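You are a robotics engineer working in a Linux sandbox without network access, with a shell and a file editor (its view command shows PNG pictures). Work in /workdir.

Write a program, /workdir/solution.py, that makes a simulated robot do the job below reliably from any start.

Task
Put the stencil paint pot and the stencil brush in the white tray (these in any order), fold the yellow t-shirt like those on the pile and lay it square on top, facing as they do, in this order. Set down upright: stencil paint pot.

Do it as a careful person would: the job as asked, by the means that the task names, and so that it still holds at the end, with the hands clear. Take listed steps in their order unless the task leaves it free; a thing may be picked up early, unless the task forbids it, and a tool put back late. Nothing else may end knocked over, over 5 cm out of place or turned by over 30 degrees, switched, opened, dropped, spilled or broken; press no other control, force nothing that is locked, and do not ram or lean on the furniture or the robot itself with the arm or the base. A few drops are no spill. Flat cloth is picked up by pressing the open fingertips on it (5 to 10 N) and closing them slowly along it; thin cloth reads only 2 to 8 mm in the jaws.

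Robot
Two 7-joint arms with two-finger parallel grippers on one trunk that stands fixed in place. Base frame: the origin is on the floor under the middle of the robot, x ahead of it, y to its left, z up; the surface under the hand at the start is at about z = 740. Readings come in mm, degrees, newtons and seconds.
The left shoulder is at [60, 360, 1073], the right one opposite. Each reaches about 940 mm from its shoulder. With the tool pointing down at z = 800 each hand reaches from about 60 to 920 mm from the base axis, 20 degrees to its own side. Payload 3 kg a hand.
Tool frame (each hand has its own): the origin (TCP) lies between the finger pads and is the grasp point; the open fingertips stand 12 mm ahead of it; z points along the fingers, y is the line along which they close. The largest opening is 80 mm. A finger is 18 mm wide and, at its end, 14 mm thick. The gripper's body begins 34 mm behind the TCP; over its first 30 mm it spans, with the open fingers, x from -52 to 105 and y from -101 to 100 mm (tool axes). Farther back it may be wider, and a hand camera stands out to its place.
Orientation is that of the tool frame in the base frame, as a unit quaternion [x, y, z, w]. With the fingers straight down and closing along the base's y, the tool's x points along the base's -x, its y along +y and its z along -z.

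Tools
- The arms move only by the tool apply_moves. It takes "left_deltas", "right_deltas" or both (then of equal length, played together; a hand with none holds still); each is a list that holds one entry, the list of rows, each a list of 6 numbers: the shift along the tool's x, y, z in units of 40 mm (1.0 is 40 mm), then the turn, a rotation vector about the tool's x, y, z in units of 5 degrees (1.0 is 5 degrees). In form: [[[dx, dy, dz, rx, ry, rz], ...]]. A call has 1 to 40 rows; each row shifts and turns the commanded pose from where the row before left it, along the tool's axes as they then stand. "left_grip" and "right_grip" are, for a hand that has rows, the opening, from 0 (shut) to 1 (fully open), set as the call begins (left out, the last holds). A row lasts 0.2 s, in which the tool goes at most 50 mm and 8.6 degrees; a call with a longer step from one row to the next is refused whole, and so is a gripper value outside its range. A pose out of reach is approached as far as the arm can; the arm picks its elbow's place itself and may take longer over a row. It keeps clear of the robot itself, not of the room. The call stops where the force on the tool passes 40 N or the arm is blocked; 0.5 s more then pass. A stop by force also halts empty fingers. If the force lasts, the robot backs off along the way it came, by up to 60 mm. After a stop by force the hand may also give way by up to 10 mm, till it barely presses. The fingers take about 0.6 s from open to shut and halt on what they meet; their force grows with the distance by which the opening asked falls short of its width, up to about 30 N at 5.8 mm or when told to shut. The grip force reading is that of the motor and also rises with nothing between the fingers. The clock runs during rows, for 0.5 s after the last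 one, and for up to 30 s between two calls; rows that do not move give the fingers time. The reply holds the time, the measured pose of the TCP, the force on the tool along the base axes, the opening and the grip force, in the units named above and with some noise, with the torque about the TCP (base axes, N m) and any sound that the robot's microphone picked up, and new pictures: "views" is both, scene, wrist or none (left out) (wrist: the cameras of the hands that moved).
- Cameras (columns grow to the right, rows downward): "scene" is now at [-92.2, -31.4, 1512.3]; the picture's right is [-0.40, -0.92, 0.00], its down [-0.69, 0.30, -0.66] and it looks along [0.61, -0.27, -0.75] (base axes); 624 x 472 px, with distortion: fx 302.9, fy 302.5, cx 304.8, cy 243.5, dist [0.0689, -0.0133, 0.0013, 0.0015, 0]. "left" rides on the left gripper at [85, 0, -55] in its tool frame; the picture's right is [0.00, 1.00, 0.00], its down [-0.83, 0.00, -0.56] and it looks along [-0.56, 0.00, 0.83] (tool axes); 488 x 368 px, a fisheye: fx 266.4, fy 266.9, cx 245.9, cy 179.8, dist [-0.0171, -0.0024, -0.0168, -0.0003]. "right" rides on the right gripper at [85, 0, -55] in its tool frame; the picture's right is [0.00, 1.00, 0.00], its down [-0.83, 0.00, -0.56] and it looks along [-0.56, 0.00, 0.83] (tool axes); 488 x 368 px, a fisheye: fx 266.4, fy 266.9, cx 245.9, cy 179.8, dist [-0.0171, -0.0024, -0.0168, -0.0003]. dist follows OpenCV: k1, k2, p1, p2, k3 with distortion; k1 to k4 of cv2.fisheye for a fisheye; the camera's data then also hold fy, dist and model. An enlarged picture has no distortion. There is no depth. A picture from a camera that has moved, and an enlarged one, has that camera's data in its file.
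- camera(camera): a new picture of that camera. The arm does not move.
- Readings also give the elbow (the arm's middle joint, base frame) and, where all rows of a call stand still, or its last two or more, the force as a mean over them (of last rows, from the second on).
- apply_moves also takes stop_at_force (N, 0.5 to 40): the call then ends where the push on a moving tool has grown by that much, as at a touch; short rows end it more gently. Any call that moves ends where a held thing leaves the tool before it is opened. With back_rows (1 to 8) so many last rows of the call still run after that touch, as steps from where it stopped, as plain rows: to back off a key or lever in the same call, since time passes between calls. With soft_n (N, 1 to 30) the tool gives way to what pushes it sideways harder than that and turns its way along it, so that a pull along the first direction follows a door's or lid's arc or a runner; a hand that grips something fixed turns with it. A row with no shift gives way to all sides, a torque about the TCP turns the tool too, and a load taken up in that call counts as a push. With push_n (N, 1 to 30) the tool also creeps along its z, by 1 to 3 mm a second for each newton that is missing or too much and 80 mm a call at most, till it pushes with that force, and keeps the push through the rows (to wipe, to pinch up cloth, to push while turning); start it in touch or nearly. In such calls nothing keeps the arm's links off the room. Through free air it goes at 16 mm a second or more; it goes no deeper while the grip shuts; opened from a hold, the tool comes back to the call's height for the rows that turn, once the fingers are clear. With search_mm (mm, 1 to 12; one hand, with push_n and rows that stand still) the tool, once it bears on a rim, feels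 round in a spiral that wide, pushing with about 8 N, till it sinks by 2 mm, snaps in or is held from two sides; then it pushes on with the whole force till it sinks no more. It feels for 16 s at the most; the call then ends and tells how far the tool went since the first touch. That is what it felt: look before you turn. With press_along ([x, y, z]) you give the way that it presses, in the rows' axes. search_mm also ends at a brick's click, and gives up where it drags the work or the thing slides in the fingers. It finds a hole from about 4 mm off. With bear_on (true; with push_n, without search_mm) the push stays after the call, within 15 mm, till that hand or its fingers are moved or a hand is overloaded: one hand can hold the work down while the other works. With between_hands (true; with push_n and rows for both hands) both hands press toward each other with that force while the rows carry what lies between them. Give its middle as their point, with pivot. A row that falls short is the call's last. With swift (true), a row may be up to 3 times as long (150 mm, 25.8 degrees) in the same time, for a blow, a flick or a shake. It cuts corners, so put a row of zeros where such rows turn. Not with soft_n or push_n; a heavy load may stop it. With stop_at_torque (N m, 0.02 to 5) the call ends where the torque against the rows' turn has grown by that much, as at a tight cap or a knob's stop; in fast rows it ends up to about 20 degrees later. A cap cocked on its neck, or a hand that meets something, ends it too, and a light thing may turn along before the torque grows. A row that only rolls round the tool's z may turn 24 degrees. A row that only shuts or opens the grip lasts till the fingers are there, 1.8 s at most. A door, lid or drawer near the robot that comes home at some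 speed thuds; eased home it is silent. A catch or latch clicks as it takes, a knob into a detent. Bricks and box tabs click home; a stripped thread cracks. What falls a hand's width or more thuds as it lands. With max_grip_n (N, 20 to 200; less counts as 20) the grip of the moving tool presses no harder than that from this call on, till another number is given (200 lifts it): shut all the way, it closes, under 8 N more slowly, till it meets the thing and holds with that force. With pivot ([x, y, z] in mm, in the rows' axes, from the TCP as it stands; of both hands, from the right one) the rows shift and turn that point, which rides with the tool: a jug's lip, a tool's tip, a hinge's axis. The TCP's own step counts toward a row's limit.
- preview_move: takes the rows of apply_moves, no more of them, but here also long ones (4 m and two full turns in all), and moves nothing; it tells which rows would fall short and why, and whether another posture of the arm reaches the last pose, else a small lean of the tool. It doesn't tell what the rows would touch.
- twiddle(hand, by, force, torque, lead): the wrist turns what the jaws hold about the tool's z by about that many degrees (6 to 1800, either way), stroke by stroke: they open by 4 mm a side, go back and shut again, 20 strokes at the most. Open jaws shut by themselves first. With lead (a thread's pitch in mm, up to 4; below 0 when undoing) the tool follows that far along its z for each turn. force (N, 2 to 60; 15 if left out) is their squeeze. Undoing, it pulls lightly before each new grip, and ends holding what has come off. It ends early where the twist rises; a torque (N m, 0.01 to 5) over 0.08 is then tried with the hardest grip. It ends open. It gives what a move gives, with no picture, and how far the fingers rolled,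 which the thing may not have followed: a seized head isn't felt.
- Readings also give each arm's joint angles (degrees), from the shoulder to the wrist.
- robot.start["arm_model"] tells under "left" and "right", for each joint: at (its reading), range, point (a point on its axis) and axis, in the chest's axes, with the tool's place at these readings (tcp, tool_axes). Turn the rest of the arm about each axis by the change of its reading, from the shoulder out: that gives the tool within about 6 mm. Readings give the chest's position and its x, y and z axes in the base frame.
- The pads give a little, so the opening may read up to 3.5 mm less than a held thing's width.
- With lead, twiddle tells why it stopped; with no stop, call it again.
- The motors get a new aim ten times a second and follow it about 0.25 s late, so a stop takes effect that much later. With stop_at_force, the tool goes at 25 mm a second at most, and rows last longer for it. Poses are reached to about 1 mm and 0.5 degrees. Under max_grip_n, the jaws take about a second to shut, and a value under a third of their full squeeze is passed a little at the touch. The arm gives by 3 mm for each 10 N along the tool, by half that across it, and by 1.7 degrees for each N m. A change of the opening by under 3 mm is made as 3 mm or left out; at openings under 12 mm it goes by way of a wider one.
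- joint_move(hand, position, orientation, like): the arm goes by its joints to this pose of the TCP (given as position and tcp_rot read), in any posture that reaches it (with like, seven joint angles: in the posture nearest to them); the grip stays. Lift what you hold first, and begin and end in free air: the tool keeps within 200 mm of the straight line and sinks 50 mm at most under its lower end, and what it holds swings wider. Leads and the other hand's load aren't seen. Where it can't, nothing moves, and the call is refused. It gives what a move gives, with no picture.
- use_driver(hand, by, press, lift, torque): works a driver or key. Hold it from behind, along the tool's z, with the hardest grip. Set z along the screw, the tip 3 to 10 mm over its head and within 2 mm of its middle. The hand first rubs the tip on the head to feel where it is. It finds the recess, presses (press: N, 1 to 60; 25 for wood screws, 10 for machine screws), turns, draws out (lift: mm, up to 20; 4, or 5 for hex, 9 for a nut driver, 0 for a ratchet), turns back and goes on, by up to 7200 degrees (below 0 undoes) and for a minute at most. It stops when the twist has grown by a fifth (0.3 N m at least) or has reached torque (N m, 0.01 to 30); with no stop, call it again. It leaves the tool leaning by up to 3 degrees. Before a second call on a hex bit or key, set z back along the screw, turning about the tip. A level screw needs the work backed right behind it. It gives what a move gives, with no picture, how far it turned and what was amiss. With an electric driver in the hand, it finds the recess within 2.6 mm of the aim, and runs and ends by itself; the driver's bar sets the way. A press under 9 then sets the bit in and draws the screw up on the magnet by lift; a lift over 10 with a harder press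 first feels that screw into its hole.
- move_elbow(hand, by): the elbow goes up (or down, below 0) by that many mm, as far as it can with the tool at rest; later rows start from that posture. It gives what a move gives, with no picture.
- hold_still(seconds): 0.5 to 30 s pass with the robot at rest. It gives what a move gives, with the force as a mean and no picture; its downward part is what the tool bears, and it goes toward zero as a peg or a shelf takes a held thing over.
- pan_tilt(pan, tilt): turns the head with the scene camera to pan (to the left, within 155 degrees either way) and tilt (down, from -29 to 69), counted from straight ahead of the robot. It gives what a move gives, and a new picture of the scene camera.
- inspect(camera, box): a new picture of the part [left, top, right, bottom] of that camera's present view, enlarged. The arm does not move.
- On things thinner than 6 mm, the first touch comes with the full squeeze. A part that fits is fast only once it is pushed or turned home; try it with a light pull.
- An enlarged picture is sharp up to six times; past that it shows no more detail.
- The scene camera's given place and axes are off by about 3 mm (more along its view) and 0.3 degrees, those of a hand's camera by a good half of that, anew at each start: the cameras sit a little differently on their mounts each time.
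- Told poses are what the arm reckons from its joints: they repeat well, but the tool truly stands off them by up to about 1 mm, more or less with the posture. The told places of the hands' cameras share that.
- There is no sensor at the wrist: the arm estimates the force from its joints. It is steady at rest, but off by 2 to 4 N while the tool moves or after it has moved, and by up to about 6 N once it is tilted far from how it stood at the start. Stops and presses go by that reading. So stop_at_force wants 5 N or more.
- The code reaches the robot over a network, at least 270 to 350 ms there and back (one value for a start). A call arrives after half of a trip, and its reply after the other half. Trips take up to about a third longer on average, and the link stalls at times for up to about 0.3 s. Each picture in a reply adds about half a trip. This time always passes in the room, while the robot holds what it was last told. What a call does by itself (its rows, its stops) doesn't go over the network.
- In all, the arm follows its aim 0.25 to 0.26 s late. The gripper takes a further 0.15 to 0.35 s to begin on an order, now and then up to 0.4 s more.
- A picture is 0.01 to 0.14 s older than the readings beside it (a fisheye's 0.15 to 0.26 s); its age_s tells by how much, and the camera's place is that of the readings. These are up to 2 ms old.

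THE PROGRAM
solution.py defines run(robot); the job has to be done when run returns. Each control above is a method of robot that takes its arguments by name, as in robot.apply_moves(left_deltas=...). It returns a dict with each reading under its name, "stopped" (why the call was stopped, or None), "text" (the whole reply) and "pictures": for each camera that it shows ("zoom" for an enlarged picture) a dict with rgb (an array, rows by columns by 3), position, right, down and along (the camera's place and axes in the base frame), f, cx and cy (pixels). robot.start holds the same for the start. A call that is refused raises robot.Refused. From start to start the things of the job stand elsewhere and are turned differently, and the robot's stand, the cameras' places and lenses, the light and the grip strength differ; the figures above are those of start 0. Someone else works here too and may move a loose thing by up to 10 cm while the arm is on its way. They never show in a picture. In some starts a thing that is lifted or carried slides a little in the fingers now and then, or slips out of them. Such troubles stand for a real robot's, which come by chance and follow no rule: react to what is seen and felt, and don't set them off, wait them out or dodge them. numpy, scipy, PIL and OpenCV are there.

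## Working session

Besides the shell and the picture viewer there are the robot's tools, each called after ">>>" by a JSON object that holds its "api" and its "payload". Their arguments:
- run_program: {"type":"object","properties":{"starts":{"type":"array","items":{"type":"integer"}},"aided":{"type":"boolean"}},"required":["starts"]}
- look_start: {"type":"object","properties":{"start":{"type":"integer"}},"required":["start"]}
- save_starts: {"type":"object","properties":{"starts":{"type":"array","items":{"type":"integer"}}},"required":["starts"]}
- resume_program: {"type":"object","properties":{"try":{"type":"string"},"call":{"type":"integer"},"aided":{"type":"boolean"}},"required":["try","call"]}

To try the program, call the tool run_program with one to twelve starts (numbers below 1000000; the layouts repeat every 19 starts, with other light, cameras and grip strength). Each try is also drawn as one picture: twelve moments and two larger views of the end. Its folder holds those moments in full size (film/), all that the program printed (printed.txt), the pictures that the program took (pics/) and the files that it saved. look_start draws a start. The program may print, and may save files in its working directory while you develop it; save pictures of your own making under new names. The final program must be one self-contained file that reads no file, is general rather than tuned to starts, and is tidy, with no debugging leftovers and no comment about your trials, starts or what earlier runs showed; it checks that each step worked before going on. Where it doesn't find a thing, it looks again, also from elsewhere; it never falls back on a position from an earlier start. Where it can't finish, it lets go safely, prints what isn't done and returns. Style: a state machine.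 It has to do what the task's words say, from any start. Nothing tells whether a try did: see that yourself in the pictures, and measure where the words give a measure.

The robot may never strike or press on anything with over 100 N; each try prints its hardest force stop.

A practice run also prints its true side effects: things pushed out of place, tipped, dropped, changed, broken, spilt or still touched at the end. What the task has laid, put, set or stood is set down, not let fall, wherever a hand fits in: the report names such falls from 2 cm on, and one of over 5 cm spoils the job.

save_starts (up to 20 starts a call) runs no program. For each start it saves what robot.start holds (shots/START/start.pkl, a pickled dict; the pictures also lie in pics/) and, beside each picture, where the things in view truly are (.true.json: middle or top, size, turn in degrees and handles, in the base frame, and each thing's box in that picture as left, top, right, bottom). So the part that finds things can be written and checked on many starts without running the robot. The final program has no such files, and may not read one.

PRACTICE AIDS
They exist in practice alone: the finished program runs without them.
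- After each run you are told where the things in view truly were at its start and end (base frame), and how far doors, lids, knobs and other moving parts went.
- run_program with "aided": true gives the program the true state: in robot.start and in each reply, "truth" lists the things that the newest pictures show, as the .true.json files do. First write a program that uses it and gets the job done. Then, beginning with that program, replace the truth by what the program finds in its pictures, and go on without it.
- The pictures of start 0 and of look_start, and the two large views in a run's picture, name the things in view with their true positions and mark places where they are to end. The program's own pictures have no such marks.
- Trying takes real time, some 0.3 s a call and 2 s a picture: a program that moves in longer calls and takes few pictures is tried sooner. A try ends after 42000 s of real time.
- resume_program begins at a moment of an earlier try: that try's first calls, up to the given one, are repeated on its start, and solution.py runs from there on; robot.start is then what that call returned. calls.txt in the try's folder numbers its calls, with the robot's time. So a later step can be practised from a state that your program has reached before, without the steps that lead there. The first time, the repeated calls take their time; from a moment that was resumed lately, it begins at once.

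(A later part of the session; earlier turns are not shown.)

```bash
cd /workdir; cat dev/p4_fold.py
```

```text
# ---------------------------------------------------------------- planning for the tray

CARRY_HEIGHT = 51.0              # of an item's foot over the table: clear of the tray's rim


def tray_walls(tray):
    return np.array([[x, y, 4.0, TRAY_RIM] for x, y in along_outline(tray.place(rectangle(np.subtract(TRAY, 8))))[0]])


def room_for(part, size, bottom, xy, obstacles):
    """How far a box, placed at each xy, stays from the obstacles that reach up to its bottom."""
    obstacles = obstacles[obstacles[:, 3] > bottom - 2]
    distances = box_distance(part, size, obstacles[:, :2] - np.asarray(xy)[..., None, :]) - obstacles[:, 2]
    return distances.min(-1, initial=99.0)


def hand_room(xy, z, yaw, opening, obstacles):
    """How far the jaws and the body of a hand that points down stay from the obstacles."""
    hand = Frame((0, 0), yaw)
    return np.minimum(room_for(hand, (18, opening + 30), z - 12, xy, obstacles),
                      room_for(hand.moved(-26, 0), (157, 202), z + 34, xy, obstacles))


def plan_grip(arms, found, obstacles, liked_yaw):
    """The pose and the opening to take an item with, and the room that leaves."""
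    item, frame, width = found.item, found.frame, 2 * found.item.radius
    easiest = arms.easiest_yaw('left', frame.origin)
    if found.upright:           # for want of room by its very top
        grips = [(pose(frame.origin, z, yaw), dislike + 0.01 * abs(yaw - liked_yaw))
                 for z, dislike in ((found.hold, 0), (found.top + 2, 9)) for yaw in easiest + np.arange(-135, 136, 15)]
    else:                       # with the camera at its top if it has to be stood up; for want of room off its middle
        yaw = easiest + wrap(frame.angle + 180 - easiest, 360 if item.must_stand else 180)
        grips = [(pose(frame(u, 0), found.hold, yaw), 0.4 * abs(u)) for u in (0, 8, -8, 15, -15)]
    plans = []
    for grip, dislike in grips:
        for spare in (34, 22, 12):
            room = hand_room(grip[:2], grip[2], grip[3], width + spare, obstacles)
            plans.append((min(room, 8) + 0.1 * spare - dislike, grip, width + spare, room))
    return max(plans, key=lambda plan: plan[0])[1:]


def plan_spot(arms, held, tray, others):
    """Where in the tray to set an item, and the hand's yaw: with room to let go, and for the other item."""
    spots = tray(*np.meshgrid(np.arange(-48, 49, 4), np.arange(-36, 37, 4))).reshape(-1, 2)
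    obstacles = np.r_[tray_walls(tray), others]
    z = held.hold - held.floor + TRAY_FLOOR
    easiest = arms.easiest_yaw('left', tray.origin)
    side = heading(80 if held.item is BRUSH else -100)      # the tall brush goes to the side away from the shirt
    liking = 0.1 * (spots - tray.origin) @ side - 0.3 * np.maximum(arms.radius('left', spots) - 785, 0)
    plans = []
    for yaw in easiest + np.arange(-135, 136, 15):
        body = room_for(Frame((0, 0), yaw), (2 * held.extent[-1], 0), TRAY_FLOOR, spots, obstacles) - held.item.radius
        room = np.minimum(body, hand_room(spots, z, yaw, 2 * held.item.radius + 12, obstacles))
        merit = np.minimum(room, 12) + liking - 0.01 * abs(yaw - easiest)
        plans.append((merit.max(), spots[merit.argmax()], yaw))
    return max(plans, key=lambda plan: plan[0])[1:]


def plan_way(arms, start, spot, radius, obstacles):
    """A point to carry an item by, so that it passes clear of what stands taller than it is carried."""
    points = np.r_[[(start + spot) / 2], spot + 110 * heading(np.arange(0, 360, 15)).T]
    shares = np.linspace(0, 1, 25)[:, None, None]
    path = np.r_[start + shares * (points - start), points + shares * (spot - points)]
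    room = room_for(Frame((0, 0), 0), (0, 0), TABLE + CARRY_HEIGHT - 15, path, obstacles) - radius
    detour = length(points - start) + length(spot - points) + 5 * np.maximum(arms.radius('left', points) - 800, 0)
    return points[np.argmax(np.minimum(room, 30).sum(0) - 0.05 * detour + 10 * np.minimum(room.min(0), 10))]


# ---------------------------------------------------------------- planning the folds

CLOTH_Z = TABLE + 16             # TCP height with the fingertips just over flat cloth
LIFT_LINE = 95.0                 # the first fold runs this far from the shirt's middle line
HEM_HOLD, SHOULDER_HOLD = 18.0, 403.0
LAID_LINE = -62.0                # where the hands end, across the shirt, when it lies on its face
SIDE_HOLDS = {'left': (16.0, 156.0), 'right': (318.0, 230.0)}
HEM_SPREAD = 70.0                # the hands hold the hem this far to each side
HEM_DRAG = 118.0                 # lifting the hem draws the shirt this far toward the hands
NEAREST, FARTHEST = 410.0, 782.0  # from its shoulder, a hand with the fingers straight down


def reach_margin(arms, hand, xy):
    r = arms.radius(hand, xy)
    return np.minimum(r - NEAREST, FARTHEST - r)


def plan_slide(arms, shirt, pile, tray, table_edge):
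    """Where to press on the shirt and how far to draw it, so that both hands reach their holds."""
    edge = along_outline(shirt.place(SHIRT), spacing=20)[0]
    holds = {'left': shirt(HEM_HOLD, LIFT_LINE), 'right': shirt(SHOULDER_HOLD, LIFT_LINE)}
    if min(reach_margin(arms, h, holds[h]) for h in HANDS) > -5:
        return None
    plans = []
    for slant in range(-20, 31, 5):
        way = -heading(shirt.angle - slant)
        press = shirt(25, 215 * np.tan(np.radians(slant)))      # in line with the shirt's middle
        for distance in range(20, 300, 10):
            swept = edge + np.linspace(20, distance, 8)[:, None, None] * way
            room = min(box_distance(pile, FOLDED, swept).min(), box_distance(tray, TRAY, swept).min(),
                       swept[..., 0].min() - table_edge + 25)
            reach = min(reach_margin(arms, h, holds[h] + distance * way) for h in HANDS)
            merit = 2 * min(reach, 10) + min(room, 25) - 0.1 * distance - 0.2 * abs(slant)
            plans.append((merit, press, distance * way))
    return max(plans, key=lambda plan: plan[0])[1:]


def plan_lay(arms, pile, tray, obstacles, table_edge):
    """The frame to lay the shirt in, from which every later hold is in reach and clear."""
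    holds = [('left', HEM_HOLD, LAID_LINE), ('right', SHOULDER_HOLD, LAID_LINE),
             ('left', *SIDE_HOLDS['left']), ('right', *SIDE_HOLDS['right']), ('right', 325, -30),
             ('left', 10, HEM_SPREAD), ('right', 10, -HEM_SPREAD), ('right', 225 - HEM_DRAG, 0),
             ('left', 410 - HEM_DRAG, HEM_SPREAD), ('right', 410 - HEM_DRAG, -HEM_SPREAD)]
    cloth = along_outline(one_side_folded(95, 95), spacing=30)[0]
    origins = np.stack(np.meshgrid(np.arange(250, 620, 10), np.arange(-250, 320, 10)), -1).reshape(-1, 2)
    plans = []
    for angle in range(-90, -25, 5):
        axes = Frame((0, 0), angle)
        edge = origins[:, None] + axes.place(cloth)
        margins = [reach_margin(arms, h, origins + axes(u, v)) for h, u, v in holds]
        margins += [box_distance(pile, FOLDED, edge).min(1) - 30, box_distance(tray, TRAY, edge).min(1) - 25,
                    edge[..., 0].min(1) - table_edge - 20]
        margins += [hand_room(origins + axes(*hold), CLOTH_Z, angle + turn, 52, obstacles) - 15
                    for hold, turn in ((SIDE_HOLDS['left'], 0), (SIDE_HOLDS['right'], 180), ((10, HEM_SPREAD), -90))]
        merit = np.minimum(np.min(margins, 0), 20) - 0.1 * abs(angle + 55)
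        plans.append((merit.max(), Frame(origins[merit.argmax()], angle)))
    return max(plans, key=lambda plan: plan[0])[1]


# ---------------------------------------------------------------- planning the way onto the pile

EDGE_INSET = 12.0                # the hand holds the folded shirt this far inside its lower edge
ROLL = 215.0                     # turned over, that edge has come this far beyond the collar
TOW_LEAD = 100.0                 # the hand runs this far ahead of where the drawn shirt bears
TOW_REACH = 878.0
TOW_END = -101.0                 # where the hand lets go, from the middle of the pile
TOW_STEP = 20.0
LAST_BEND, LAST_RUN = 120.0, 100.0
SWERVE = (0.3, 0.7, 1.0, 0.9, 0.65, 0.35, 0.12, 0.0, 0.0)      # of the last steps, to swing the collar's end aside


def beyond_reach(arms, frames):
    return np.maximum(arms.radius('right', [frame.origin for frame in frames]) - TOW_REACH, 0)


def drawn_in(arms, frames):
    return [Frame(frame.origin - far * arms.outward('right', frame.origin), frame.angle)
            for frame, far in zip(frames, beyond_reach(arms, frames))]


def way_back(end, legs):
    """The hand's frames, a step apart, back from the end over legs that are each a distance and a turn.

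    The shirt trails the hand like a cart: the legs are its way, and the hand swings wider.
    """
    counts = [int(round(distance / TOW_STEP)) for distance, _ in legs]
    turns = np.repeat([turn / max(n, 1) for (_, turn), n in zip(legs, counts)], counts)
    frames, cart = [end], end.moved(-TOW_LEAD, 0)
    for turn in ndimage.gaussian_filter1d(turns, 1.2):
        cart = cart.moved(0, 0, turn / 2).moved(-TOW_STEP, 0, turn / 2)
        frames.append(cart.moved(TOW_LEAD, 0))
    return frames


def plan_tow(arms, shirt, along, pile, obstacles, table_edge):
    """The frame from which to turn the folded shirt over, and the hand's frames from there to the pile.

    The way passes beyond the pile and bends round onto it, with as long a straight run as the arm reaches.
    """
    end, bend = pile.moved(TOW_END, 0, -180), 75
    for run in np.arange(LAST_RUN, 30, -TOW_STEP):
        last_legs = [(run, 0), (np.radians(bend) * LAST_BEND, bend)]
        short = beyond_reach(arms, way_back(end, last_legs + [(100, 10)])).max()
        if short == 0:
            break
    plans = []
    for distance in range(340, 721, 60):
        for turn in range(0, int(np.degrees(distance / 270)), 6):
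            for straight in (0, 120):
                way = way_back(end, last_legs + [(straight, 0), (distance - straight, turn)])[::-1]
                start = way[0].moved(-ROLL - along / 2, 0)
                hold = start(EDGE_INSET - along / 2, 0)
                swept = np.r_[along_outline(start.moved(130, 0).place(rectangle((along + 260, 190))), spacing=30)[0],
                              [frame(0, 100) for frame in way]]
                margin = min(0, room_for(Frame((0, 0), 0), (0, 0), TABLE, swept, obstacles).min() - 25,
                             hand_room(hold, CLOTH_Z - 14, start.angle + 90, 45, obstacles) - 15,
                             swept[:, 0].min() - table_edge, reach_margin(arms, 'right', vec(hold, start.origin)).min(),
                             short - beyond_reach(arms, way).max())
                effort = 0.03 * length(start.origin - shirt.origin) + 0.1 * abs(start.angle - shirt.angle)
                stretch = 0.1 * max(0, arms.radius('right', way[0].origin) - 770)
                plans.append((3 * margin - effort - stretch - 0.3 * turn ** 2 / (distance - straight), start, way))
    _, start, way = max(plans, key=lambda plan: plan[0])
    cart, trailed = way[0](-TOW_LEAD, 0), []
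    for frame in drawn_in(arms, way):
        trailed.append(Frame(frame.origin, start.angle + wrap(bearing(frame.origin - cart) - start.angle + 90) - 90))
        cart = trailed[-1](-TOW_LEAD, 0)
    return start, trailed


def steer(arms, way, pile, turn):
    """The last steps of a way, swerving so that a shirt which trails the hand with that turn ends square."""
    askew = wrap(way[-1].angle - pile.angle + 180)
    aside = np.clip(-2.9 * askew - 1.5 * (-3 if turn is None else turn), -30, 35)
    shares = np.linspace(0, 1, len(way))
    return drawn_in(arms, [Frame(frame.origin + swerve * aside * pile.v, frame.angle - share * askew)
                           for frame, swerve, share in zip(way, SWERVE, shares)])
```

```bash
cd /workdir; sed -n 1,290p dev/p5_job.py
```

```text
# ---------------------------------------------------------------- the job

# Head pan and the places of the left and the right hand, from which to look over the table.
LOOKOUTS = [(-12, (540, 210), (570, -480)), (5, (440, 330), (470, -640)), (-30, (620, 0), (640, -330))]
LEFT_PARKED = pose((520, 330), 1050, -85, (0, -20))
PINCH_PUSH, SLIDE_PUSH = 7.0, 6.0
MOST_SETBACKS, MOST_VISITS = 10, 8


class Job:
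    """The state machine: each state is a method that does one step, checks it and returns the next state."""

    def __init__(self, robot):
        self.arms = Arms(robot)
        self.waiting = [POT, BRUSH]
        self.to_do = ['fold the t-shirt', 'lay the t-shirt square on the pile']
        self.begin_again = self.look_around      # the state to take up after a setback
        self.holding = set()
        self.surveyed = None
        self.found = {}

    def run(self):
        state, visits, setbacks = self.look_around, {}, 0
        while state:
            visits[state] = visits.get(state, 0) + 1
            try:
                if setbacks > MOST_SETBACKS or visits[state] > MOST_VISITS:
                    raise Trouble('too many attempts to ' + state.__name__.replace('_', ' '))
                state = state()
            except (Setback, self.arms.robot.Refused) as setback:
                print('Setback:', setback)
                self.let_go()
                state, setbacks = self.begin_again, setbacks + 1
            except Trouble as trouble:
                print('Stopping:', trouble)
                self.let_go()
                break
        left = [f'put the {item.name} in the tray' for item in self.waiting] + self.to_do
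        print('Not done: ' + '; '.join(left) if left else 'Done.')

    def let_go(self):
        """Lower whatever the hands hold until it rests, open them and lift them clear."""
        arms = self.arms
        try:
            arms.stay(HANDS, 3)     # fingers that have lost their hold take a moment to shut
            holding = [h for h in self.holding if arms.gap(h) > 1]
            if holding:
                arms.move({h: raised(arms.pose(h), CLOTH_Z + 10 - arms.pose(h)[2]) for h in holding}, stop_at_force=7)
            for h in self.holding:
                arms.stay([h], grip=min(arms.gap(h) + 22, OPEN))
            self.holding = set()
            arms.move({h: raised(arms.pose(h), max(0, TABLE + 200 - arms.pose(h)[2])) for h in HANDS})
        except (Setback, arms.robot.Refused) as setback:
            print('Could not lift the hands clear:', setback)

    # -------- looking

    @staticmethod
    def views(reply, *cameras):
        return [View(reply['pictures'][camera], on_hand=camera != 'scene') for camera in cameras]

    def survey(self, pan, left, right):
        """The views of the left hand, the head and the right hand from a lookout."""
        arms = self.arms
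        if not self.surveyed or self.surveyed[0] != (pan, arms.state['t']):
            if abs(arms.state['head pan, tilt'][0] - pan) > 2:
                arms.call('pan_tilt', pan=pan, tilt=48)
            reply = arms.move(dict(left=pose(left, 1100), right=pose(right, 1100)), grip=45, views='both')
            self.surveyed = (pan, arms.state['t']), self.views(reply, 'left', 'scene', 'right')
        return self.surveyed[1]

    def search(self, name, find):
        """What a function finds in the views from the first lookout that shows it."""
        found = first_found(find(self.survey(*lookout)) for lookout in LOOKOUTS)
        if found is None:
            raise Trouble(name + ' was not found')
        return found

    def look_down(self, hand, xy, z, yaw=None, **options):
        """The view of a hand that stands over a place, a little short of it."""
        yaw = self.arms.easiest_yaw(hand, xy) if yaw is None else yaw
        above = pose(xy - 0.2 * (z - TABLE - 100) * heading(yaw), z, yaw)
        view, = self.views(self.arms.move({hand: above}, views='wrist', **options), hand)
        self.arms.untwist(hand)
        return view

    def without_print(self, view):
        return view.without(self.shirt.moved(*PRINT_ON_SHIRT).place(rectangle((130, 130))), TABLE + 6)

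    def search_item(self, item):
        self.found[item] = self.search('the ' + item.name, lambda views: first_found(
            find_item(self.without_print(view), item, self.tray, LEFT_HALF) for view in views[:2]))

    def look_at_pile(self, rough, shirt_outline):
        """The pile's frame as seen from above it, or None."""
        if rough is None:
            return None
        view = self.look_down('right', rough.origin, 1050, grip=OPEN)
        return measure_pile([view.without(shirt_outline, TABLE + 35)], rough)

    def search_pile(self, shirt_outline):
        return self.search('the pile', lambda views: self.look_at_pile(
            spot_pile([view.without(shirt_outline, TABLE + 35) for view in views]), shirt_outline))

    def look_around(self):
        self.shirt = self.search('the t-shirt', find_shirt)
        self.table_edge = self.search("the table's edge", lambda views: find_table_edge(views[1]))
        self.tray = self.search('the tray', lambda views: first_found(find_tray(view, LEFT_HALF) for view in views[:2]))
        for item in self.waiting:
            self.search_item(item)
        return self.pick_up

    # -------- the pot and the brush

    def obstacles(self):
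        return np.concatenate([tray_walls(self.tray)] + [found.obstacles() for found in self.found.values()])

    def others(self, item):
        return np.concatenate([found.obstacles() for other, found in self.found.items() if other is not item])

    def look_for_item(self):
        item = self.waiting[0]
        self.search_item(item)
        return self.pick_up

    def plan_grip(self, found):
        others = self.others(found.item)
        _, last_yaw = plan_spot(self.arms, found, self.tray, others)
        return plan_grip(self.arms, found, np.r_[tray_walls(self.tray), others], last_yaw)

    def home_in(self, item):
        """Bring the left hand close over an item, following it until two looks agree; the grip and its room."""
        arms, found, z = self.arms, self.found[item], TABLE + 160
        grip, opening, _ = self.plan_grip(found)
        for _ in range(8):
            rise = raised(arms.pose('left'), max(0, z - arms.pose('left')[2]))
            reply = arms.move(dict(left=rise), dict(left=pose(grip, z, grip[3])), grip=opening, views='wrist')
            view = self.without_print(*self.views(reply, 'left'))
            if found.floor == TRAY_FLOOR and z == TABLE + 160:
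                self.follow_tray(find_tray(view, around(self.tray.origin, 200)))
            seen = find_item(view, item, self.tray, around(found.frame.origin, 160))
            if seen is None:
                raise Setback(f'the {item.name} is no longer where it was seen')
            self.found[item] = seen
            grip, opening, room = self.plan_grip(seen)
            turn = 999 if seen.upright else 12
            if seen.upright != found.upright or not seen.frame.near(found.frame, 20, turn):
                z = TABLE + 160
            elif z < TABLE + 160 and seen.frame.near(found.frame, 5, turn):
                arms.move(dict(left=pose(grip, z, grip[3])), grip=opening)
                return grip, room
            else:
                z = max(seen.top + 35, self.others(item)[:, 3].max() + 14)
            found = seen
        raise Setback(f'the {item.name} does not stay in place')

    def pick_up(self):
        arms, item = self.arms, self.waiting[0]
        self.begin_again = self.look_for_item
        grip, room = self.home_in(item)
        found = self.found[item]
        if room < -1 and found.floor == TRAY_FLOOR:
            return self.check_tray if found.upright else self.roll_clear
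        if room < -1 and self.waiting == [POT, BRUSH]:
            self.waiting.reverse()
            return self.pick_up
        if arms.move(dict(left=grip), stop_at_force=8)['stopped']:
            raise Setback(f'the fingers met something on their way down to the {item.name}')
        self.holding = {'left'}
        arms.stay(['left'], grip=0)
        if not -10 < arms.gap('left') - 2 * item.radius < 2:
            raise Setback(f'the fingers did not close on the {item.name}')
        self.gripped, found.hold = arms.pose('left'), grip[2]
        return self.stand_up if item.must_stand and not found.upright else self.put_in_tray

    def roll_clear(self):
        """Roll an item that lies against the tray's wall toward the middle, under the shut fingertips."""
        arms, found = self.arms, self.found[self.waiting[0]]
        way = found.frame.v * np.sign(found.frame.local(self.tray.origin)[1])
        on_top = pose(found.frame.origin + way * (4 if found.top < TRAY_RIM else -9), found.top + 12, arms.pose('left')[3])
        arms.move(dict(left=raised(on_top, 22)), grip=0)
        arms.move(dict(left=raised(on_top, -8)), step=2.5, stop_at_force=5)
        arms.move(dict(left=arms.pose('left') + np.r_[36 * way, 0, 0, 0, 0]), step=4, push_n=5)
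        return self.pick_up

    def carry(self, *poses, **options):
        """Move the left hand with its item, which has to stay in the fingers."""
        reply = self.arms.move(*[dict(left=p) for p in poses], **options)
        if self.arms.gap('left') < self.waiting[0].radius or 'left the tool' in (reply['stopped'] or ''):
            raise Setback(f'the {self.waiting[0].name} slipped from the fingers')
        return reply

    def set_down(self, resting):
        """Lower the item until it touches, slowly near the pose where it should, and let go of it."""
        arms = self.arms
        if not self.carry(raised(resting, 8), stop_at_force=6)['stopped']:
            self.carry(raised(resting, -12), step=1.5, stop_at_force=6)
        if arms.pose('left')[2] > resting[2] + 22:
            raise Setback(f'the {self.waiting[0].name} met something on its way down')
        arms.stay(['left'], grip=arms.gap('left') + 14)
        self.holding = set()

    def stand_up(self):
        """Tip a lying pot most of the way up on a free piece of table; let go, it settles on its foot."""
        arms, item = self.arms, self.waiting[0]
        places = self.gripped[:2] + np.stack(np.meshgrid(*[np.arange(-200, 201, 20)] * 2), -1).reshape(-1, 2)
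        yaw = bearing(arms.outward('left', self.gripped[:2])) - 90
        room = room_for(Frame((0, 0), yaw).moved(90, 0), (260, 210), TABLE, places,
                        np.r_[tray_walls(self.tray), self.others(item)])
        merit = np.minimum(room, 20) + np.minimum(reach_margin(arms, 'left', places) - 60, 0) \
            - 0.1 * length(places - self.gripped[:2]) - 0.5 * np.maximum(places[:, 1] - 300, 0)
        place, lean = places[merit.argmax()], -62 * heading(yaw)
        self.carry(raised(self.gripped, 55), pose(place, self.gripped[2] + 55, yaw), pose(place, TABLE + 65, yaw, lean))
        self.set_down(pose(place, TABLE + 33, yaw, lean))
        p = arms.pose('left')
        arms.move(dict(left=p - np.r_[50 * tool_axes(p)[:, 2], 0, 0, 0]), dict(left=pose(place, TABLE + 180, yaw)), step=25)
        self.found[item] = Found(item, True, Frame(place, 0), TABLE)
        return self.pick_up

    def follow_tray(self, seen):
        """Take over a new measure of the tray; what stands in it has gone along."""
        if seen is None:
            return
        old, self.tray = self.tray, Frame(seen.origin, self.tray.angle + wrap(seen.angle - self.tray.angle, 180))
        if not self.tray.near(old, 12, 8):
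            for found in self.found.values():
                if found.floor == TRAY_FLOOR:
                    found.frame = self.tray.moved(*old.local(found.frame.origin), found.frame.angle - old.angle)

    def put_in_tray(self):
        arms, item = self.arms, self.waiting[0]
        held = self.found[item]
        z = self.gripped[2] - held.floor + TABLE + CARRY_HEIGHT
        lean = Frame((0, 0), self.gripped[3]).local(self.gripped[4:])       # kept, so that the item stays level
        for _ in range(3):
            spot, yaw = plan_spot(arms, held, self.tray, self.others(item))
            start = arms.pose('left')
            by = plan_way(arms, start[:2], spot, item.radius, self.others(item))
            over = pose(spot, z, yaw, Frame((0, 0), yaw).place(lean))
            reply = self.carry(raised(start, z - start[2]), np.r_[by, z, (start[3:] + over[3:]) / 2], over,
                               step=35, views='wrist')
            seen = find_tray(*self.views(reply, 'left'), around(self.tray.origin, 240))
            if seen is None or seen.near(self.tray, 14, 8, period=90):
                break
            self.follow_tray(seen)
        self.set_down(raised(over, TRAY_FLOOR - TABLE - CARRY_HEIGHT))
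        self.found[item] = Found(item, held.upright, Frame(spot, yaw), TRAY_FLOOR)
        return self.check_tray

    def check_tray(self):
        arms, item = self.arms, self.waiting[0]
        p = arms.pose('left')
        arms.move(dict(left=raised(p, TABLE + 150 - p[2])))
        view = self.without_print(self.look_down('left', self.tray.origin, TABLE + 200, grip=OPEN))
        self.follow_tray(find_tray(view, around(self.tray.origin, 200)))
        seen = find_item(view, item, self.tray, around(self.tray.origin, 130))
        if seen is None or not seen.as_wanted(self.tray):
            raise Setback(f'the {item.name} is not in the tray as it should be')
        self.found[item] = seen
        self.waiting.pop(0)
        return self.pick_up if self.waiting else self.prepare_fold

    # -------- handling cloth

    def pinch(self, poses, opening):
        """Press the open fingertips on the cloth and close them along it, again where they come up empty."""
        arms, hands = self.arms, list(poses)
        arms.move({h: raised(poses[h], 40) for h in hands}, grip=opening)
        arms.move(poses, stop_at_force=12)
        if max(arms.pose(h)[2] - poses[h][2] for h in hands) > 12:
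            raise Setback('a hand met something on its way down to the cloth')
        self.holding = set(hands)
        for attempt in range(3):
            if attempt:
                arms.move({h: raised(arms.pose(h), 6) for h in hands}, grip=opening + 8 * attempt)
            arms.stay(hands, 4 if attempt else 3, push_n=PINCH_PUSH)
            arms.stay(hands, 4, grip=0, push_n=PINCH_PUSH)
            hands = [h for h in hands if arms.gap(h) < 1]
            if not hands:
                return
        raise Setback('the fingers caught no cloth')

    def draw(self, *waypoints, **options):
        """Move the hands with the cloth, which has to stay in the fingers."""
        while True:
            reply = self.arms.move(*waypoints, **options)
            if min(self.arms.gap(h) for h in self.holding) < 1:
                raise Setback('the cloth slipped from the fingers')
```

```bash
cd /workdir; sed -n 290,560p dev/p5_job.py; cat dev/x4.py dev/w_log.py dev/mk.sh; cat dev/t46.py dev/t24.py
```

```text
                raise Setback('the cloth slipped from the fingers')
            if not reply['stopped']:
                return reply
            waypoints = self.arms.ahead(waypoints)

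    def release(self, opening):
        self.arms.stay(sorted(self.holding), grip=opening)
        self.holding = set()

    def slide(self, poses, opening):
        """Press the open right hand on the cloth and slide it through poses."""
        arms = self.arms
        arms.move(dict(right=raised(poses[0], 100)), dict(right=poses[0]), grip=opening)
        arms.stay(['right'], 4, push_n=SLIDE_PUSH)
        sink = arms.pose('right')[2] - 0.3 * SLIDE_PUSH - poses[0][2]
        arms.move(*[dict(right=raised(p, sink)) for p in poses[1:]], step=18, push_n=SLIDE_PUSH)
        arms.move(dict(right=raised(arms.pose('right'), 80)))

    def look_along(self, frame, *way_there):
        """The views of both hands from the two ends of the shirt."""
        over = dict(left=pose(frame(50, 0), 1020, frame.angle), right=pose(frame(390, 0), 1020, frame.angle + 180))
        views = self.views(self.arms.move(*way_there, over, views='wrist'), *HANDS)
        return [view.without(self.pile.place(rectangle(FOLDED)), PILE_TOP) for view in views]

    # -------- folding

    def prepare_fold(self):
        self.begin_again = self.prepare_fold
        self.shirt = self.search('the t-shirt, lying flat,', find_shirt)
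        self.pile = self.search_pile(self.shirt.place(SHIRT))
        self.arms.move(dict(right=pose(self.shirt(200, 0), 1000)))
        return self.draw_nearer

    def draw_nearer(self):
        """Slide the flat shirt toward the robot where a hand would not reach its hold."""
        plan = plan_slide(self.arms, self.shirt, self.pile, self.tray, self.table_edge)
        if plan:
            press, way = plan
            self.slide([pose(xy, CLOTH_Z, self.shirt.angle) for xy in (press, press + way)], opening=60)
            self.shirt = self.search('the t-shirt, lying flat,', find_shirt)
        return self.fold_first_side

    def fold_first_side(self):
        """Lift the shirt by its left fold line and lay it down on its face, with that side under the hands."""
        arms, span = self.arms, SHOULDER_HOLD - HEM_HOLD
        laid = plan_lay(arms, self.pile, self.tray, self.obstacles(), self.table_edge)

        def hold(line, z, lean=0):
            return dict(left=pose(line(-span / 2, 0), z, line.angle, lean * line.v),
                        right=pose(line(span / 2, 0), z, line.angle + 180, lean * line.v))

        start, end = self.shirt.moved(HEM_HOLD + span / 2, LIFT_LINE), laid.moved(HEM_HOLD + span / 2, LAID_LINE)
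        views = self.views(arms.move(hold(start, 860), grip=45, views='wrist'), *HANDS)
        plane = Map(views, self.shirt, (-60, 500), (-60, 260), TABLE + 2)
        if not lies_as(plane, SHIRT):
            raise Setback('the t-shirt is no longer where it was seen')
        self.pinch(hold(start, CLOTH_Z), 45)
        self.draw(hold(start, 770), hold(start.moved(0, 0, -4), 830), step=32)
        swing = [hold(start.moved(0, 0, -18).toward(end.moved(0, 325), share), 1135) for share in np.linspace(0, 1, 4)]
        self.draw(hold(start.moved(0, 0, -8), 900), *swing, step=32)
        lay = ((320, 1085, 0), (230, 1000, 0), (140, 905, 0), (50, 810, 4), (0, 765, 12))
        self.draw(*[hold(end.moved(0, v), z, lean) for v, z, lean in lay], step=25)
        self.release(25)
        self.shirt, self.begin_again = laid, self.check_first_side
        arms.move(hold(end.moved(0, -15), 800, 12), hold(end, 880))
        return self.check_first_side

    def check_first_side(self):
        for shift in (50, 0, 100):
            self.seen = self.look_along(self.shirt.moved(0, shift))
            fit = Fit(self.seen, 'cloth', TABLE + 4, self.shirt, one_side_folded, (90, 90))
            if fit.agreement > 0.55:
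                self.shirt = fit.frame
                self.fold_line = dict(zip(HANDS, np.clip(FOLDED[1] - fit.sizes, 85, 105) + (0, 3)))
                self.strip = fit.frame.moved(0, FOLDED[1] / 2 - fit.sizes.mean())
                self.begin_again = self.check_second_side
                return self.fold_second_side
        raise Trouble('the first side of the t-shirt did not fold in')

    def side_edges(self):
        """How far the cloth reaches out on the second side, at the hold of each hand that has some to fold."""
        plane = Map(self.seen, self.shirt, (0, 440), (100, 300), TABLE + 4, cell=2.0)
        cloth = plane['cloth']
        edges = {h: 100 + plane.cell * cloth[np.abs(plane.u[:, 0] - SIDE_HOLDS[h][0]) < 7].sum(1).min() for h in HANDS}
        return {h: edge for h, edge in edges.items() if edge > self.fold_line[h] + 40}

    def fold_second_side(self):
        """Take the other side by its hem and its sleeve and swing it over onto the back."""
        shirt, edges, opening, bite = self.shirt, self.side_edges(), 42, 28
        if not edges:
            return self.check_second_side

        def swing(angle, dz=0, dv=0):
            poses = {}
            for h, edge in edges.items():
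                radius = edge - bite - self.fold_line[h] + opening / 4 - 4
                v = edge - bite + opening / 2 + radius * (np.cos(np.radians(angle)) - 1)
                z = CLOTH_Z + 0.85 * radius * np.sin(np.radians(angle)) + (10 if h == 'left' else 16) * min(1, angle / 90)
                poses[h] = pose(shirt(SIDE_HOLDS[h][0], v + dv), z + dz, shirt.angle + (0 if h == 'left' else 180),
                                12 * shirt.v * max(0, angle / 90 - 1))
            return poses

        self.arms.move(swing(0, 80), grip=opening)
        self.pinch(swing(0), opening)
        self.draw(*[swing(angle) for angle in (20, 45, 70, 95, 120, 145, 165, 180)], step=28)
        self.release(25)
        self.arms.move(swing(180, -4, -25), step=13)      # wipes the pinched crease out
        self.arms.move(swing(180, 35, -30), swing(180, 120, -15))
        return self.check_second_side

    def check_second_side(self):
        for shift in (5, 50, -40):
            self.seen = self.look_along(self.strip.moved(0, shift))
            if self.side_edges():
                return self.fold_second_side
            fit = Fit(self.seen, 'cloth', TABLE + 7, self.strip, both_sides_folded, (185, 185, 445))
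            if fit.agreement > 0.6:
                self.strip, self.strip_sizes = fit.frame, fit.sizes
                return self.fold_hem
        raise Trouble('the sides of the t-shirt did not fold to a straight strip')

    def fold_hem(self):
        """Lift the hem, see how far that draws the shirt along, and lay it on the collar's end."""
        arms, strip = self.arms, self.strip
        for h in HANDS:
            arms.untwist(h)

        def hold(u, dz, spread=HEM_SPREAD + 2, leans=(15, -5)):     # leaning apart, the wrists pass each other
            return dict(left=pose(strip(u, spread), CLOTH_Z + dz, strip.angle - 90, leans[0] * strip.u),
                        right=pose(strip(u, -spread), CLOTH_Z + dz, strip.angle + 90, leans[1] * strip.u))

        arms.move(dict(left=hold(6, 124, 110)['left'], right=hold(200, 144)['right']), hold(6, 84, 78), grip=36)
        self.pinch(hold(6, 5, HEM_SPREAD, (0, 0)), 36)
        self.draw(hold(10, 19, leans=(4, -1)), hold(10, 59), step=28)
        reply = self.draw(hold(10, 205), hold(60, 200), hold(120, 175), step=28, views='wrist')
        collar_end = both_sides_folded(*self.strip_sizes[:2], SHIRT_LENGTH)[1:-1]
        collar_end = [(280, collar_end[0][1])] + collar_end + [(280, collar_end[-1][1])]
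        strip = strip.moved(self.strip_sizes[2] - SHIRT_LENGTH - HEM_DRAG, 0)
        fit = Fit(self.views(reply, *HANDS), 'cloth', TABLE + 7, strip, lambda: collar_end)
        strip = fit.frame if fit.agreement > 0.4 else strip
        end, leans = SHIRT_LENGTH - 49, (11, -9)
        self.draw(hold(end - 95, 140), hold(end - 35, 80, leans=leans), hold(end, 24, leans=leans), step=28)
        self.release(16)
        self.shirt, self.begin_again = strip.moved(SHIRT_LENGTH - FOLDED[0] / 2, 0), self.check_fold
        arms.move(hold(end + 30, 18, leans=leans), step=15)      # wipes the pinched creases out
        arms.move(hold(end + 33, 60), dict(left=hold(end, 110)['left'], right=hold(end + 30, 190, 200)['right']))
        arms.move(dict(left=hold(end - 60, 210, 110)['left']))
        for h in HANDS:
            arms.untwist(h)
        arms.move(dict(left=LEFT_PARKED))
        return self.check_fold

    def look_at_folded(self):
        """Measure the folded shirt on the table."""
        easiest = self.arms.easiest_yaw('right', self.shirt.origin)
        for z, turn in ((1025, 0), (1100, -60), (1100, 60)):
            view = self.look_down('right', self.shirt.origin, z, easiest + turn, grip=OPEN)
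            fit = find_folded([view.without(self.pile.place(rectangle(FOLDED)), PILE_TOP)], self.shirt)
            if fit:
                self.shirt, self.size = fit.frame, fit.sizes
                return
        raise Trouble('the folded t-shirt was not found')

    def check_fold(self):
        self.look_at_folded()
        if np.abs(self.size - FOLDED).max() > 40:
            raise Trouble('the t-shirt did not fold to the size of those on the pile')
        self.to_do = self.to_do[-1:]
        outline = self.shirt.place(rectangle(self.size))
        self.pile = self.look_at_pile(self.pile, outline) or self.search_pile(outline)
        self.tow_start, self.tow_way = plan_tow(self.arms, self.shirt, self.size[0], self.pile, self.obstacles(),
                                                self.table_edge)
        return self.line_up

    # -------- onto the pile

    def line_up(self):
        """Slide and turn the folded shirt to where its way onto the pile begins."""
        arms, now, goal = self.arms, self.shirt, self.tow_start
        if now.near(goal, 15, 5):
            return self.turn_over
        way, turn = goal.origin - now.origin, wrap(goal.angle - now.angle)
        beyond_reach = np.clip(arms.radius('right', goal.origin) - 765, 0, 50)
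        lead = unit(way) * min(length(way) / 5, 25) - arms.outward('right', goal.origin) * beyond_reach
        press = Frame((0, 0), now.angle + turn / 2).local(lead)
        frames = [now.toward(goal, share) for share in np.linspace(0, 1, 2 + int(abs(turn) / 15))]
        self.slide([pose(frame.place(press), CLOTH_Z + 10, frame.angle) for frame in frames], opening=OPEN)
        self.shirt = goal
        self.look_at_folded()
        return self.line_up

    @staticmethod
    def at_edge(frame, u, z, lean=0):
        """The right hand's pose on the shirt's lower edge, which runs across the frame's u."""
        return dict(right=pose(frame(u, 0), z, frame.angle + 90, lean * frame.u))

    def turn_over(self):
        """Draw the lower edge over the collar in a low arc, which rolls the shirt face up."""
        arms, at = self.arms, self.at_edge
        edge, end = self.shirt.moved(EDGE_INSET - self.size[0] / 2, 0), self.size[0] - EDGE_INSET + ROLL
        arms.move(at(edge, 0, 860, 6), grip=45)
        self.pinch(at(edge, 0, CLOTH_Z + 10, 6), 45)
        self.draw(at(edge, 0, 775, 6), at(edge, 15, TABLE + 85), step=25)
        self.begin_again = self.give_up_tow
        arc = ((70, 130, 0), (150, 150, -5), (250, 150, -10), (330, 132, -15), (end, 80, -15))
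        reply = self.draw(*[at(edge, u, TABLE + z, lean) for u, z, lean in arc], step=25, views='wrist')
        behind = Map(self.views(reply, 'right'), edge.moved(end, 0), (-180, -160), (-60, 20), TABLE + 10)
        if behind['table'].sum() > behind['cloth'].sum():      # the collar is still tucked under
            self.draw(at(edge, end - 60, TABLE + 175, -10), at(edge, end - 30, TABLE + 150, -10),
                      at(edge, end + 10, TABLE + 80, -15), step=25)
        return self.tow

    def give_up_tow(self):
        raise Trouble('the t-shirt was lost on its way to the pile')

    def tow_height(self, frame):
        """Low, so that the shirt spreads out; near the pile high enough to lift its edge onto it."""
        low = TABLE + np.interp(self.arms.radius('right', frame.origin), [780, TOW_REACH], [35, 70])
        to_pile = box_distance(self.pile, FOLDED, frame(-20, np.linspace(-92, 92, 7))).min()
        to_end = length(frame.origin - self.pile(TOW_END, 0))
        return min(np.interp(to_pile, [30, 140], [PILE_TOP + 65, low]),
                   PILE_TOP + np.interp(to_end, [0, 30, 120], [30, 45, 65]))

    def tow_along(self, frames):
        """Draw the shirt through frames; the hand's view from the last."""
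        poses = [self.at_edge(frame, -self.lift / 4, self.tow_height(frame) + self.lift, -15) for frame in frames]
        return self.views(self.draw(*poses, step=32, views='wrist'), 'right')[0]

    def tow(self):
        """Draw the shirt over the table, see how it trails, and steer it over the pile's far edge."""
        off = self.arms.pose('right')[:2] - self.tow_way[0].origin
        way = [Frame(frame.origin + off * max(0, 1 - i / 12), frame.angle) for i, frame in enumerate(self.tow_way)]
        way, last = way[2:-len(SWERVE)], way[-len(SWERVE):]
        self.lift = 0
        last = steer(self.arms, last, self.pile, find_trailing(self.tow_along(way), way[-1]))
        self.tow_along(last[:3])
        self.tow_way = last[3:]
        return self.draw_on

    def draw_on(self):
        """Draw the shirt a little farther. A pile that slides along is followed, with less weight on it."""
        stretch, self.tow_way = self.tow_way[:2], self.tow_way[2:]
        slid = pile_slide(self.tow_along(stretch), self.pile)
        if slid > 6:
            self.pile, self.lift = self.pile.moved(-slid, 0), min(self.lift + 30, 75)
            self.tow_way = [frame.moved(slid, 0) for frame in stretch[-1:] + self.tow_way]
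        return self.draw_on if self.tow_way else self.lay_down

    def lay_down(self):
        arms, at = self.arms, self.at_edge
        end = Frame(self.pile(TOW_END, 0), self.tow_start.angle + wrap(self.pile.angle - self.tow_start.angle) - 180)
        self.draw(at(end, 0, PILE_TOP + 30, -15), step=15)
        self.release(30)
        self.begin_again = self.check_pile
        arms.move(at(end, 12, PILE_TOP + 70, -10), at(end, 0, 950))
        arms.untwist('right')
        return self.check_pile

    def check_pile(self):
        view = self.look_down('right', self.pile.origin, 1050, grip=OPEN)
        if not lies_square(view, self.pile):
            raise Trouble('the t-shirt does not lie square on the pile')
        self.to_do.clear()
        return None


def run(robot):
    Job(robot).run()
PROVOKE = False
HIGH = START % 4 < 2
def neck(s, tag):
    t = TRUTH['yellow t-shirt']; p = s.arms.pose('right')
    log('NECK', tag, 'hand', s.pile.local(p[:2]), p[2], wrap(p[3]-90-s.pile.angle+90)-90, 'centre', s.pile.local(t['centre'][:2]), 'neck', s.pile.local(t['neck'][:2]), t['neck'][2], 'top', t['top_z'])
_along = Job.tow_along
def x_along(s, frames):
    v = _along(s, frames); s.nn = getattr(s, 'nn', 0)+1; neck(s, s.nn); return v
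Job.tow_along = x_along
_height = Job.tow_height
def x_height(s, f):
    z = _height(s, f); to_end = length(f.origin - s.pile(TOW_END, 0))
    if HIGH: z += np.interp(to_end, [0, 30, 70, 110, 170], [0, 7, 24, 17, 0])
    return max(z, TABLE+70) if PROVOKE else z
Job.tow_height = x_height
_steer = steer
def steer(arms, way, pile, turn):
    w = _steer(arms, way, pile, turn); log('STEER turn', turn, 'askew', wrap(way[-1].angle - pile.angle + 180), 'aside', (w[2].origin-way[2].origin) @ pile.v, 'high', HIGH); return w
_slide = pile_slide
def pile_slide(v, p): x = _slide(v, p); log('SLID', x); return x
_collar = find_collar
def find_collar(*a): x = _collar(*a); log('COLLAR', *x); return x
def HOOK(s, name, nxt):
    if name == 'turn_over': neck(s, 'roll')
    if name == 'lay_down':
        log('pile', fr(s.pile))
        for op in ((pat, wipe) if START % 2 else (wipe, pat)):
            s.look_down('right', s.pile.origin, 1050); neck(s, 'pre_' + op.__name__); log('TRUTH', TRUTH.get('yellow t-shirt')); op(s)
    if name == 'check_pile': neck(s, 'end')
    return nxt

def yaw_of(s): return s.arms.easiest_yaw('right', s.pile.origin) + wrap(s.pile.angle - s.arms.easiest_yaw('right', s.pile.origin), 180)
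def pat(s):
    a, P = s.arms, s.pile; yaw = yaw_of(s)
    for u, v, opening in ((-40, 0, 80), (-75, -25, 60), (-75, 25, 60)):
        a.move(dict(right=pose(P(u, v), PILE_TOP + 85, yaw)), dict(right=pose(P(u, v), PILE_TOP + 26, yaw)), grip=opening, step=35)
        a.move(dict(right=pose(P(u, v), PILE_TOP + 85, yaw)))
def wipe(s):
    a, P = s.arms, s.pile; yaw = yaw_of(s); z = PILE_TOP + 12 + 25
    for side in (-1, 1):
        a.move(dict(right=pose(P(-25, 0), z + 50, yaw)), dict(right=pose(P(-25, 0), z, yaw)), grip=30, step=35)
        a.move(dict(right=pose(P(-92, side * 72), z, yaw)), dict(right=pose(P(-98, side * 80), z + 50, yaw)), step=20)


# ---- development wrapper
import os, time, traceback
T0 = time.time(); LOG = open('log.txt', 'w'); START = int(os.getcwd().split('start')[-1]); TRUTH = {}
def log(*a): print(*[np.round(x, 1) if isinstance(x, (np.ndarray, float)) else x for x in a], file=LOG, flush=True)
def fr(F): return f'{F.origin.round(1)} {F.angle:.1f}'
_call = Arms.call
def call(s, name, **k):
    rep = _call(s, name, **k); st = s.state; s.n = getattr(s, 'n', 0)+1
    for t in rep.get('truth', None) or []: TRUTH[t['name']+(str(int(t['centre'][2] > 760)) if 'folded' in t['name'] else '')] = t
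    hs = [h for h in HANDS if h+'_deltas' in k or k.get('hand') == h]
    log('  ', s.n, name[:5], 't', st['t'], 'w%.0f' % (time.time()-T0), *[f"| {h[0]} {' '.join('%.0f' % x for x in s.pose(h))} F{st[h+'_contact_force'][2]} gap {st[h+'_finger_gap']} q {np.round(st[h+'_joint angles'])[[0, 1, 2, 4, 5]].astype(int)} el {np.round(st[h+'_elbow'][1:]).astype(int)}" for h in hs], 'STOP '+rep['stopped'][:70] if rep.get('stopped') else '', *rep.get('pictures', {}))
    for l in rep['text'].split('\n'):
        if any(w in l for w in ('reach', 'short', 'sound', 'heard')): log('   NOTE', l)
    return rep
Arms.call = call
_fit = Fit.__init__
def fit_init(s, *a, **k): _fit(s, *a, **k); log('   fit', fr(s.frame), s.sizes, 'agree %.2f' % s.agreement)
Fit.__init__ = fit_init
_find = find_item
def find_item(view, item, *a):
    f = _find(view, item, *a); t = TRUTH.get(item.name)
    log('   item', item.name, f and (f.upright, fr(f.frame)), 'truth', t and (t['centre'], t['tilt']), 'ERR %.1f' % length(f.frame.origin-t['centre'][:2]) if f and t else '')
    return f
def wrap_state(name):
    inner = getattr(Job, name)
    def state(s):
        log('STATE', name)
        try: nxt = inner(s)
        except (Setback, Trouble) as e: log('RAISED', repr(e)); log('TRUTH', TRUTH.get('yellow t-shirt')); raise
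        if name == 'check_first_side': log('FIT A', fr(s.shirt))
        if name == 'check_second_side': log('FIT B', fr(s.strip))
        if name == 'check_fold': log('FIT package', fr(s.shirt)); log('pile', fr(s.pile)); log('tow start', fr(s.tow_start))
        if name == 'check_tray': log('tray', fr(s.tray), TRUTH.get('white tray', {}).get('centre'))
        if name in ('check_second_side', 'check_fold', 'line_up', 'check_pile'): log('TRUTH', TRUTH.get('yellow t-shirt'))
        return HOOK(s, name, nxt)
    state.__name__ = name; setattr(Job, name, state)
for _n in 'look_around look_for_item pick_up roll_clear stand_up put_in_tray check_tray prepare_fold draw_nearer fold_first_side check_first_side fold_second_side check_second_side fold_hem check_fold line_up turn_over tow draw_on lay_down check_pile'.split(): wrap_state(_n)
def HOOK(s, name, nxt): return nxt
def run(robot):
    try: Job(robot).run()
    except Exception as e: log(traceback.format_exc()); print('ERROR', repr(e)[:100])
#!/bin/bash
# mock on the given starts, two at a time
cd /workdir; printf '%s\n' "$@" | xargs -P2 -I{} sh -c 'OMP_NUM_THREADS=1 OPENBLAS_NUM_THREADS=1 python3 dev/mock.py {} > /tmp/mock_{}.txt 2>&1'
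for k in "$@"; do cut -c1-170 /tmp/mock_$k.txt | awk '/^MOCK/{n++; if(n<3)print; next}{print $0 (n?" mock lines " n:""); n=0}'; done
from st import *
import sys
ims=[]
for d in sorted(glob.glob(f'/workdir/runs/{sys.argv[1]}_*')):
    F=fits(d)['pile']; P=sorted(glob.glob(d+'/pics/*_right.png')); k=int(d.split('start')[-1])
    for p,n in zip(P[-3:],('laid','pat','wipe') if k%2 else ('laid','wipe','pat')):
        ims.append(label(outline(ortho([p],F,-165,165,-150,150,800,res=1.0),rectangle(FOLDED),165,150),f'{k} {n}'))
sheet(ims,9,w=190)
# final state sheet: ortho of last right picture in the pile frame
from st import *
import sys
run=sys.argv[1]; ims=[]
for d in sorted(glob.glob(f'/workdir/runs/{run}_*')):
    if len(sys.argv)>2 and d.split('start')[-1] not in sys.argv[2:]: continue
    F=fits(d).get('pile')
    if F is None: continue
    P=sorted(glob.glob(d+'/pics/*_right.png'))
    im=ortho([P[-1]],F,-165,165,-150,150,800,res=1.0)
    ims.append(label(outline(im,rectangle(FOLDED),165,150),d.split('start')[-1]))
sheet(ims,4 if len(ims)>6 else 3,w=330)
```

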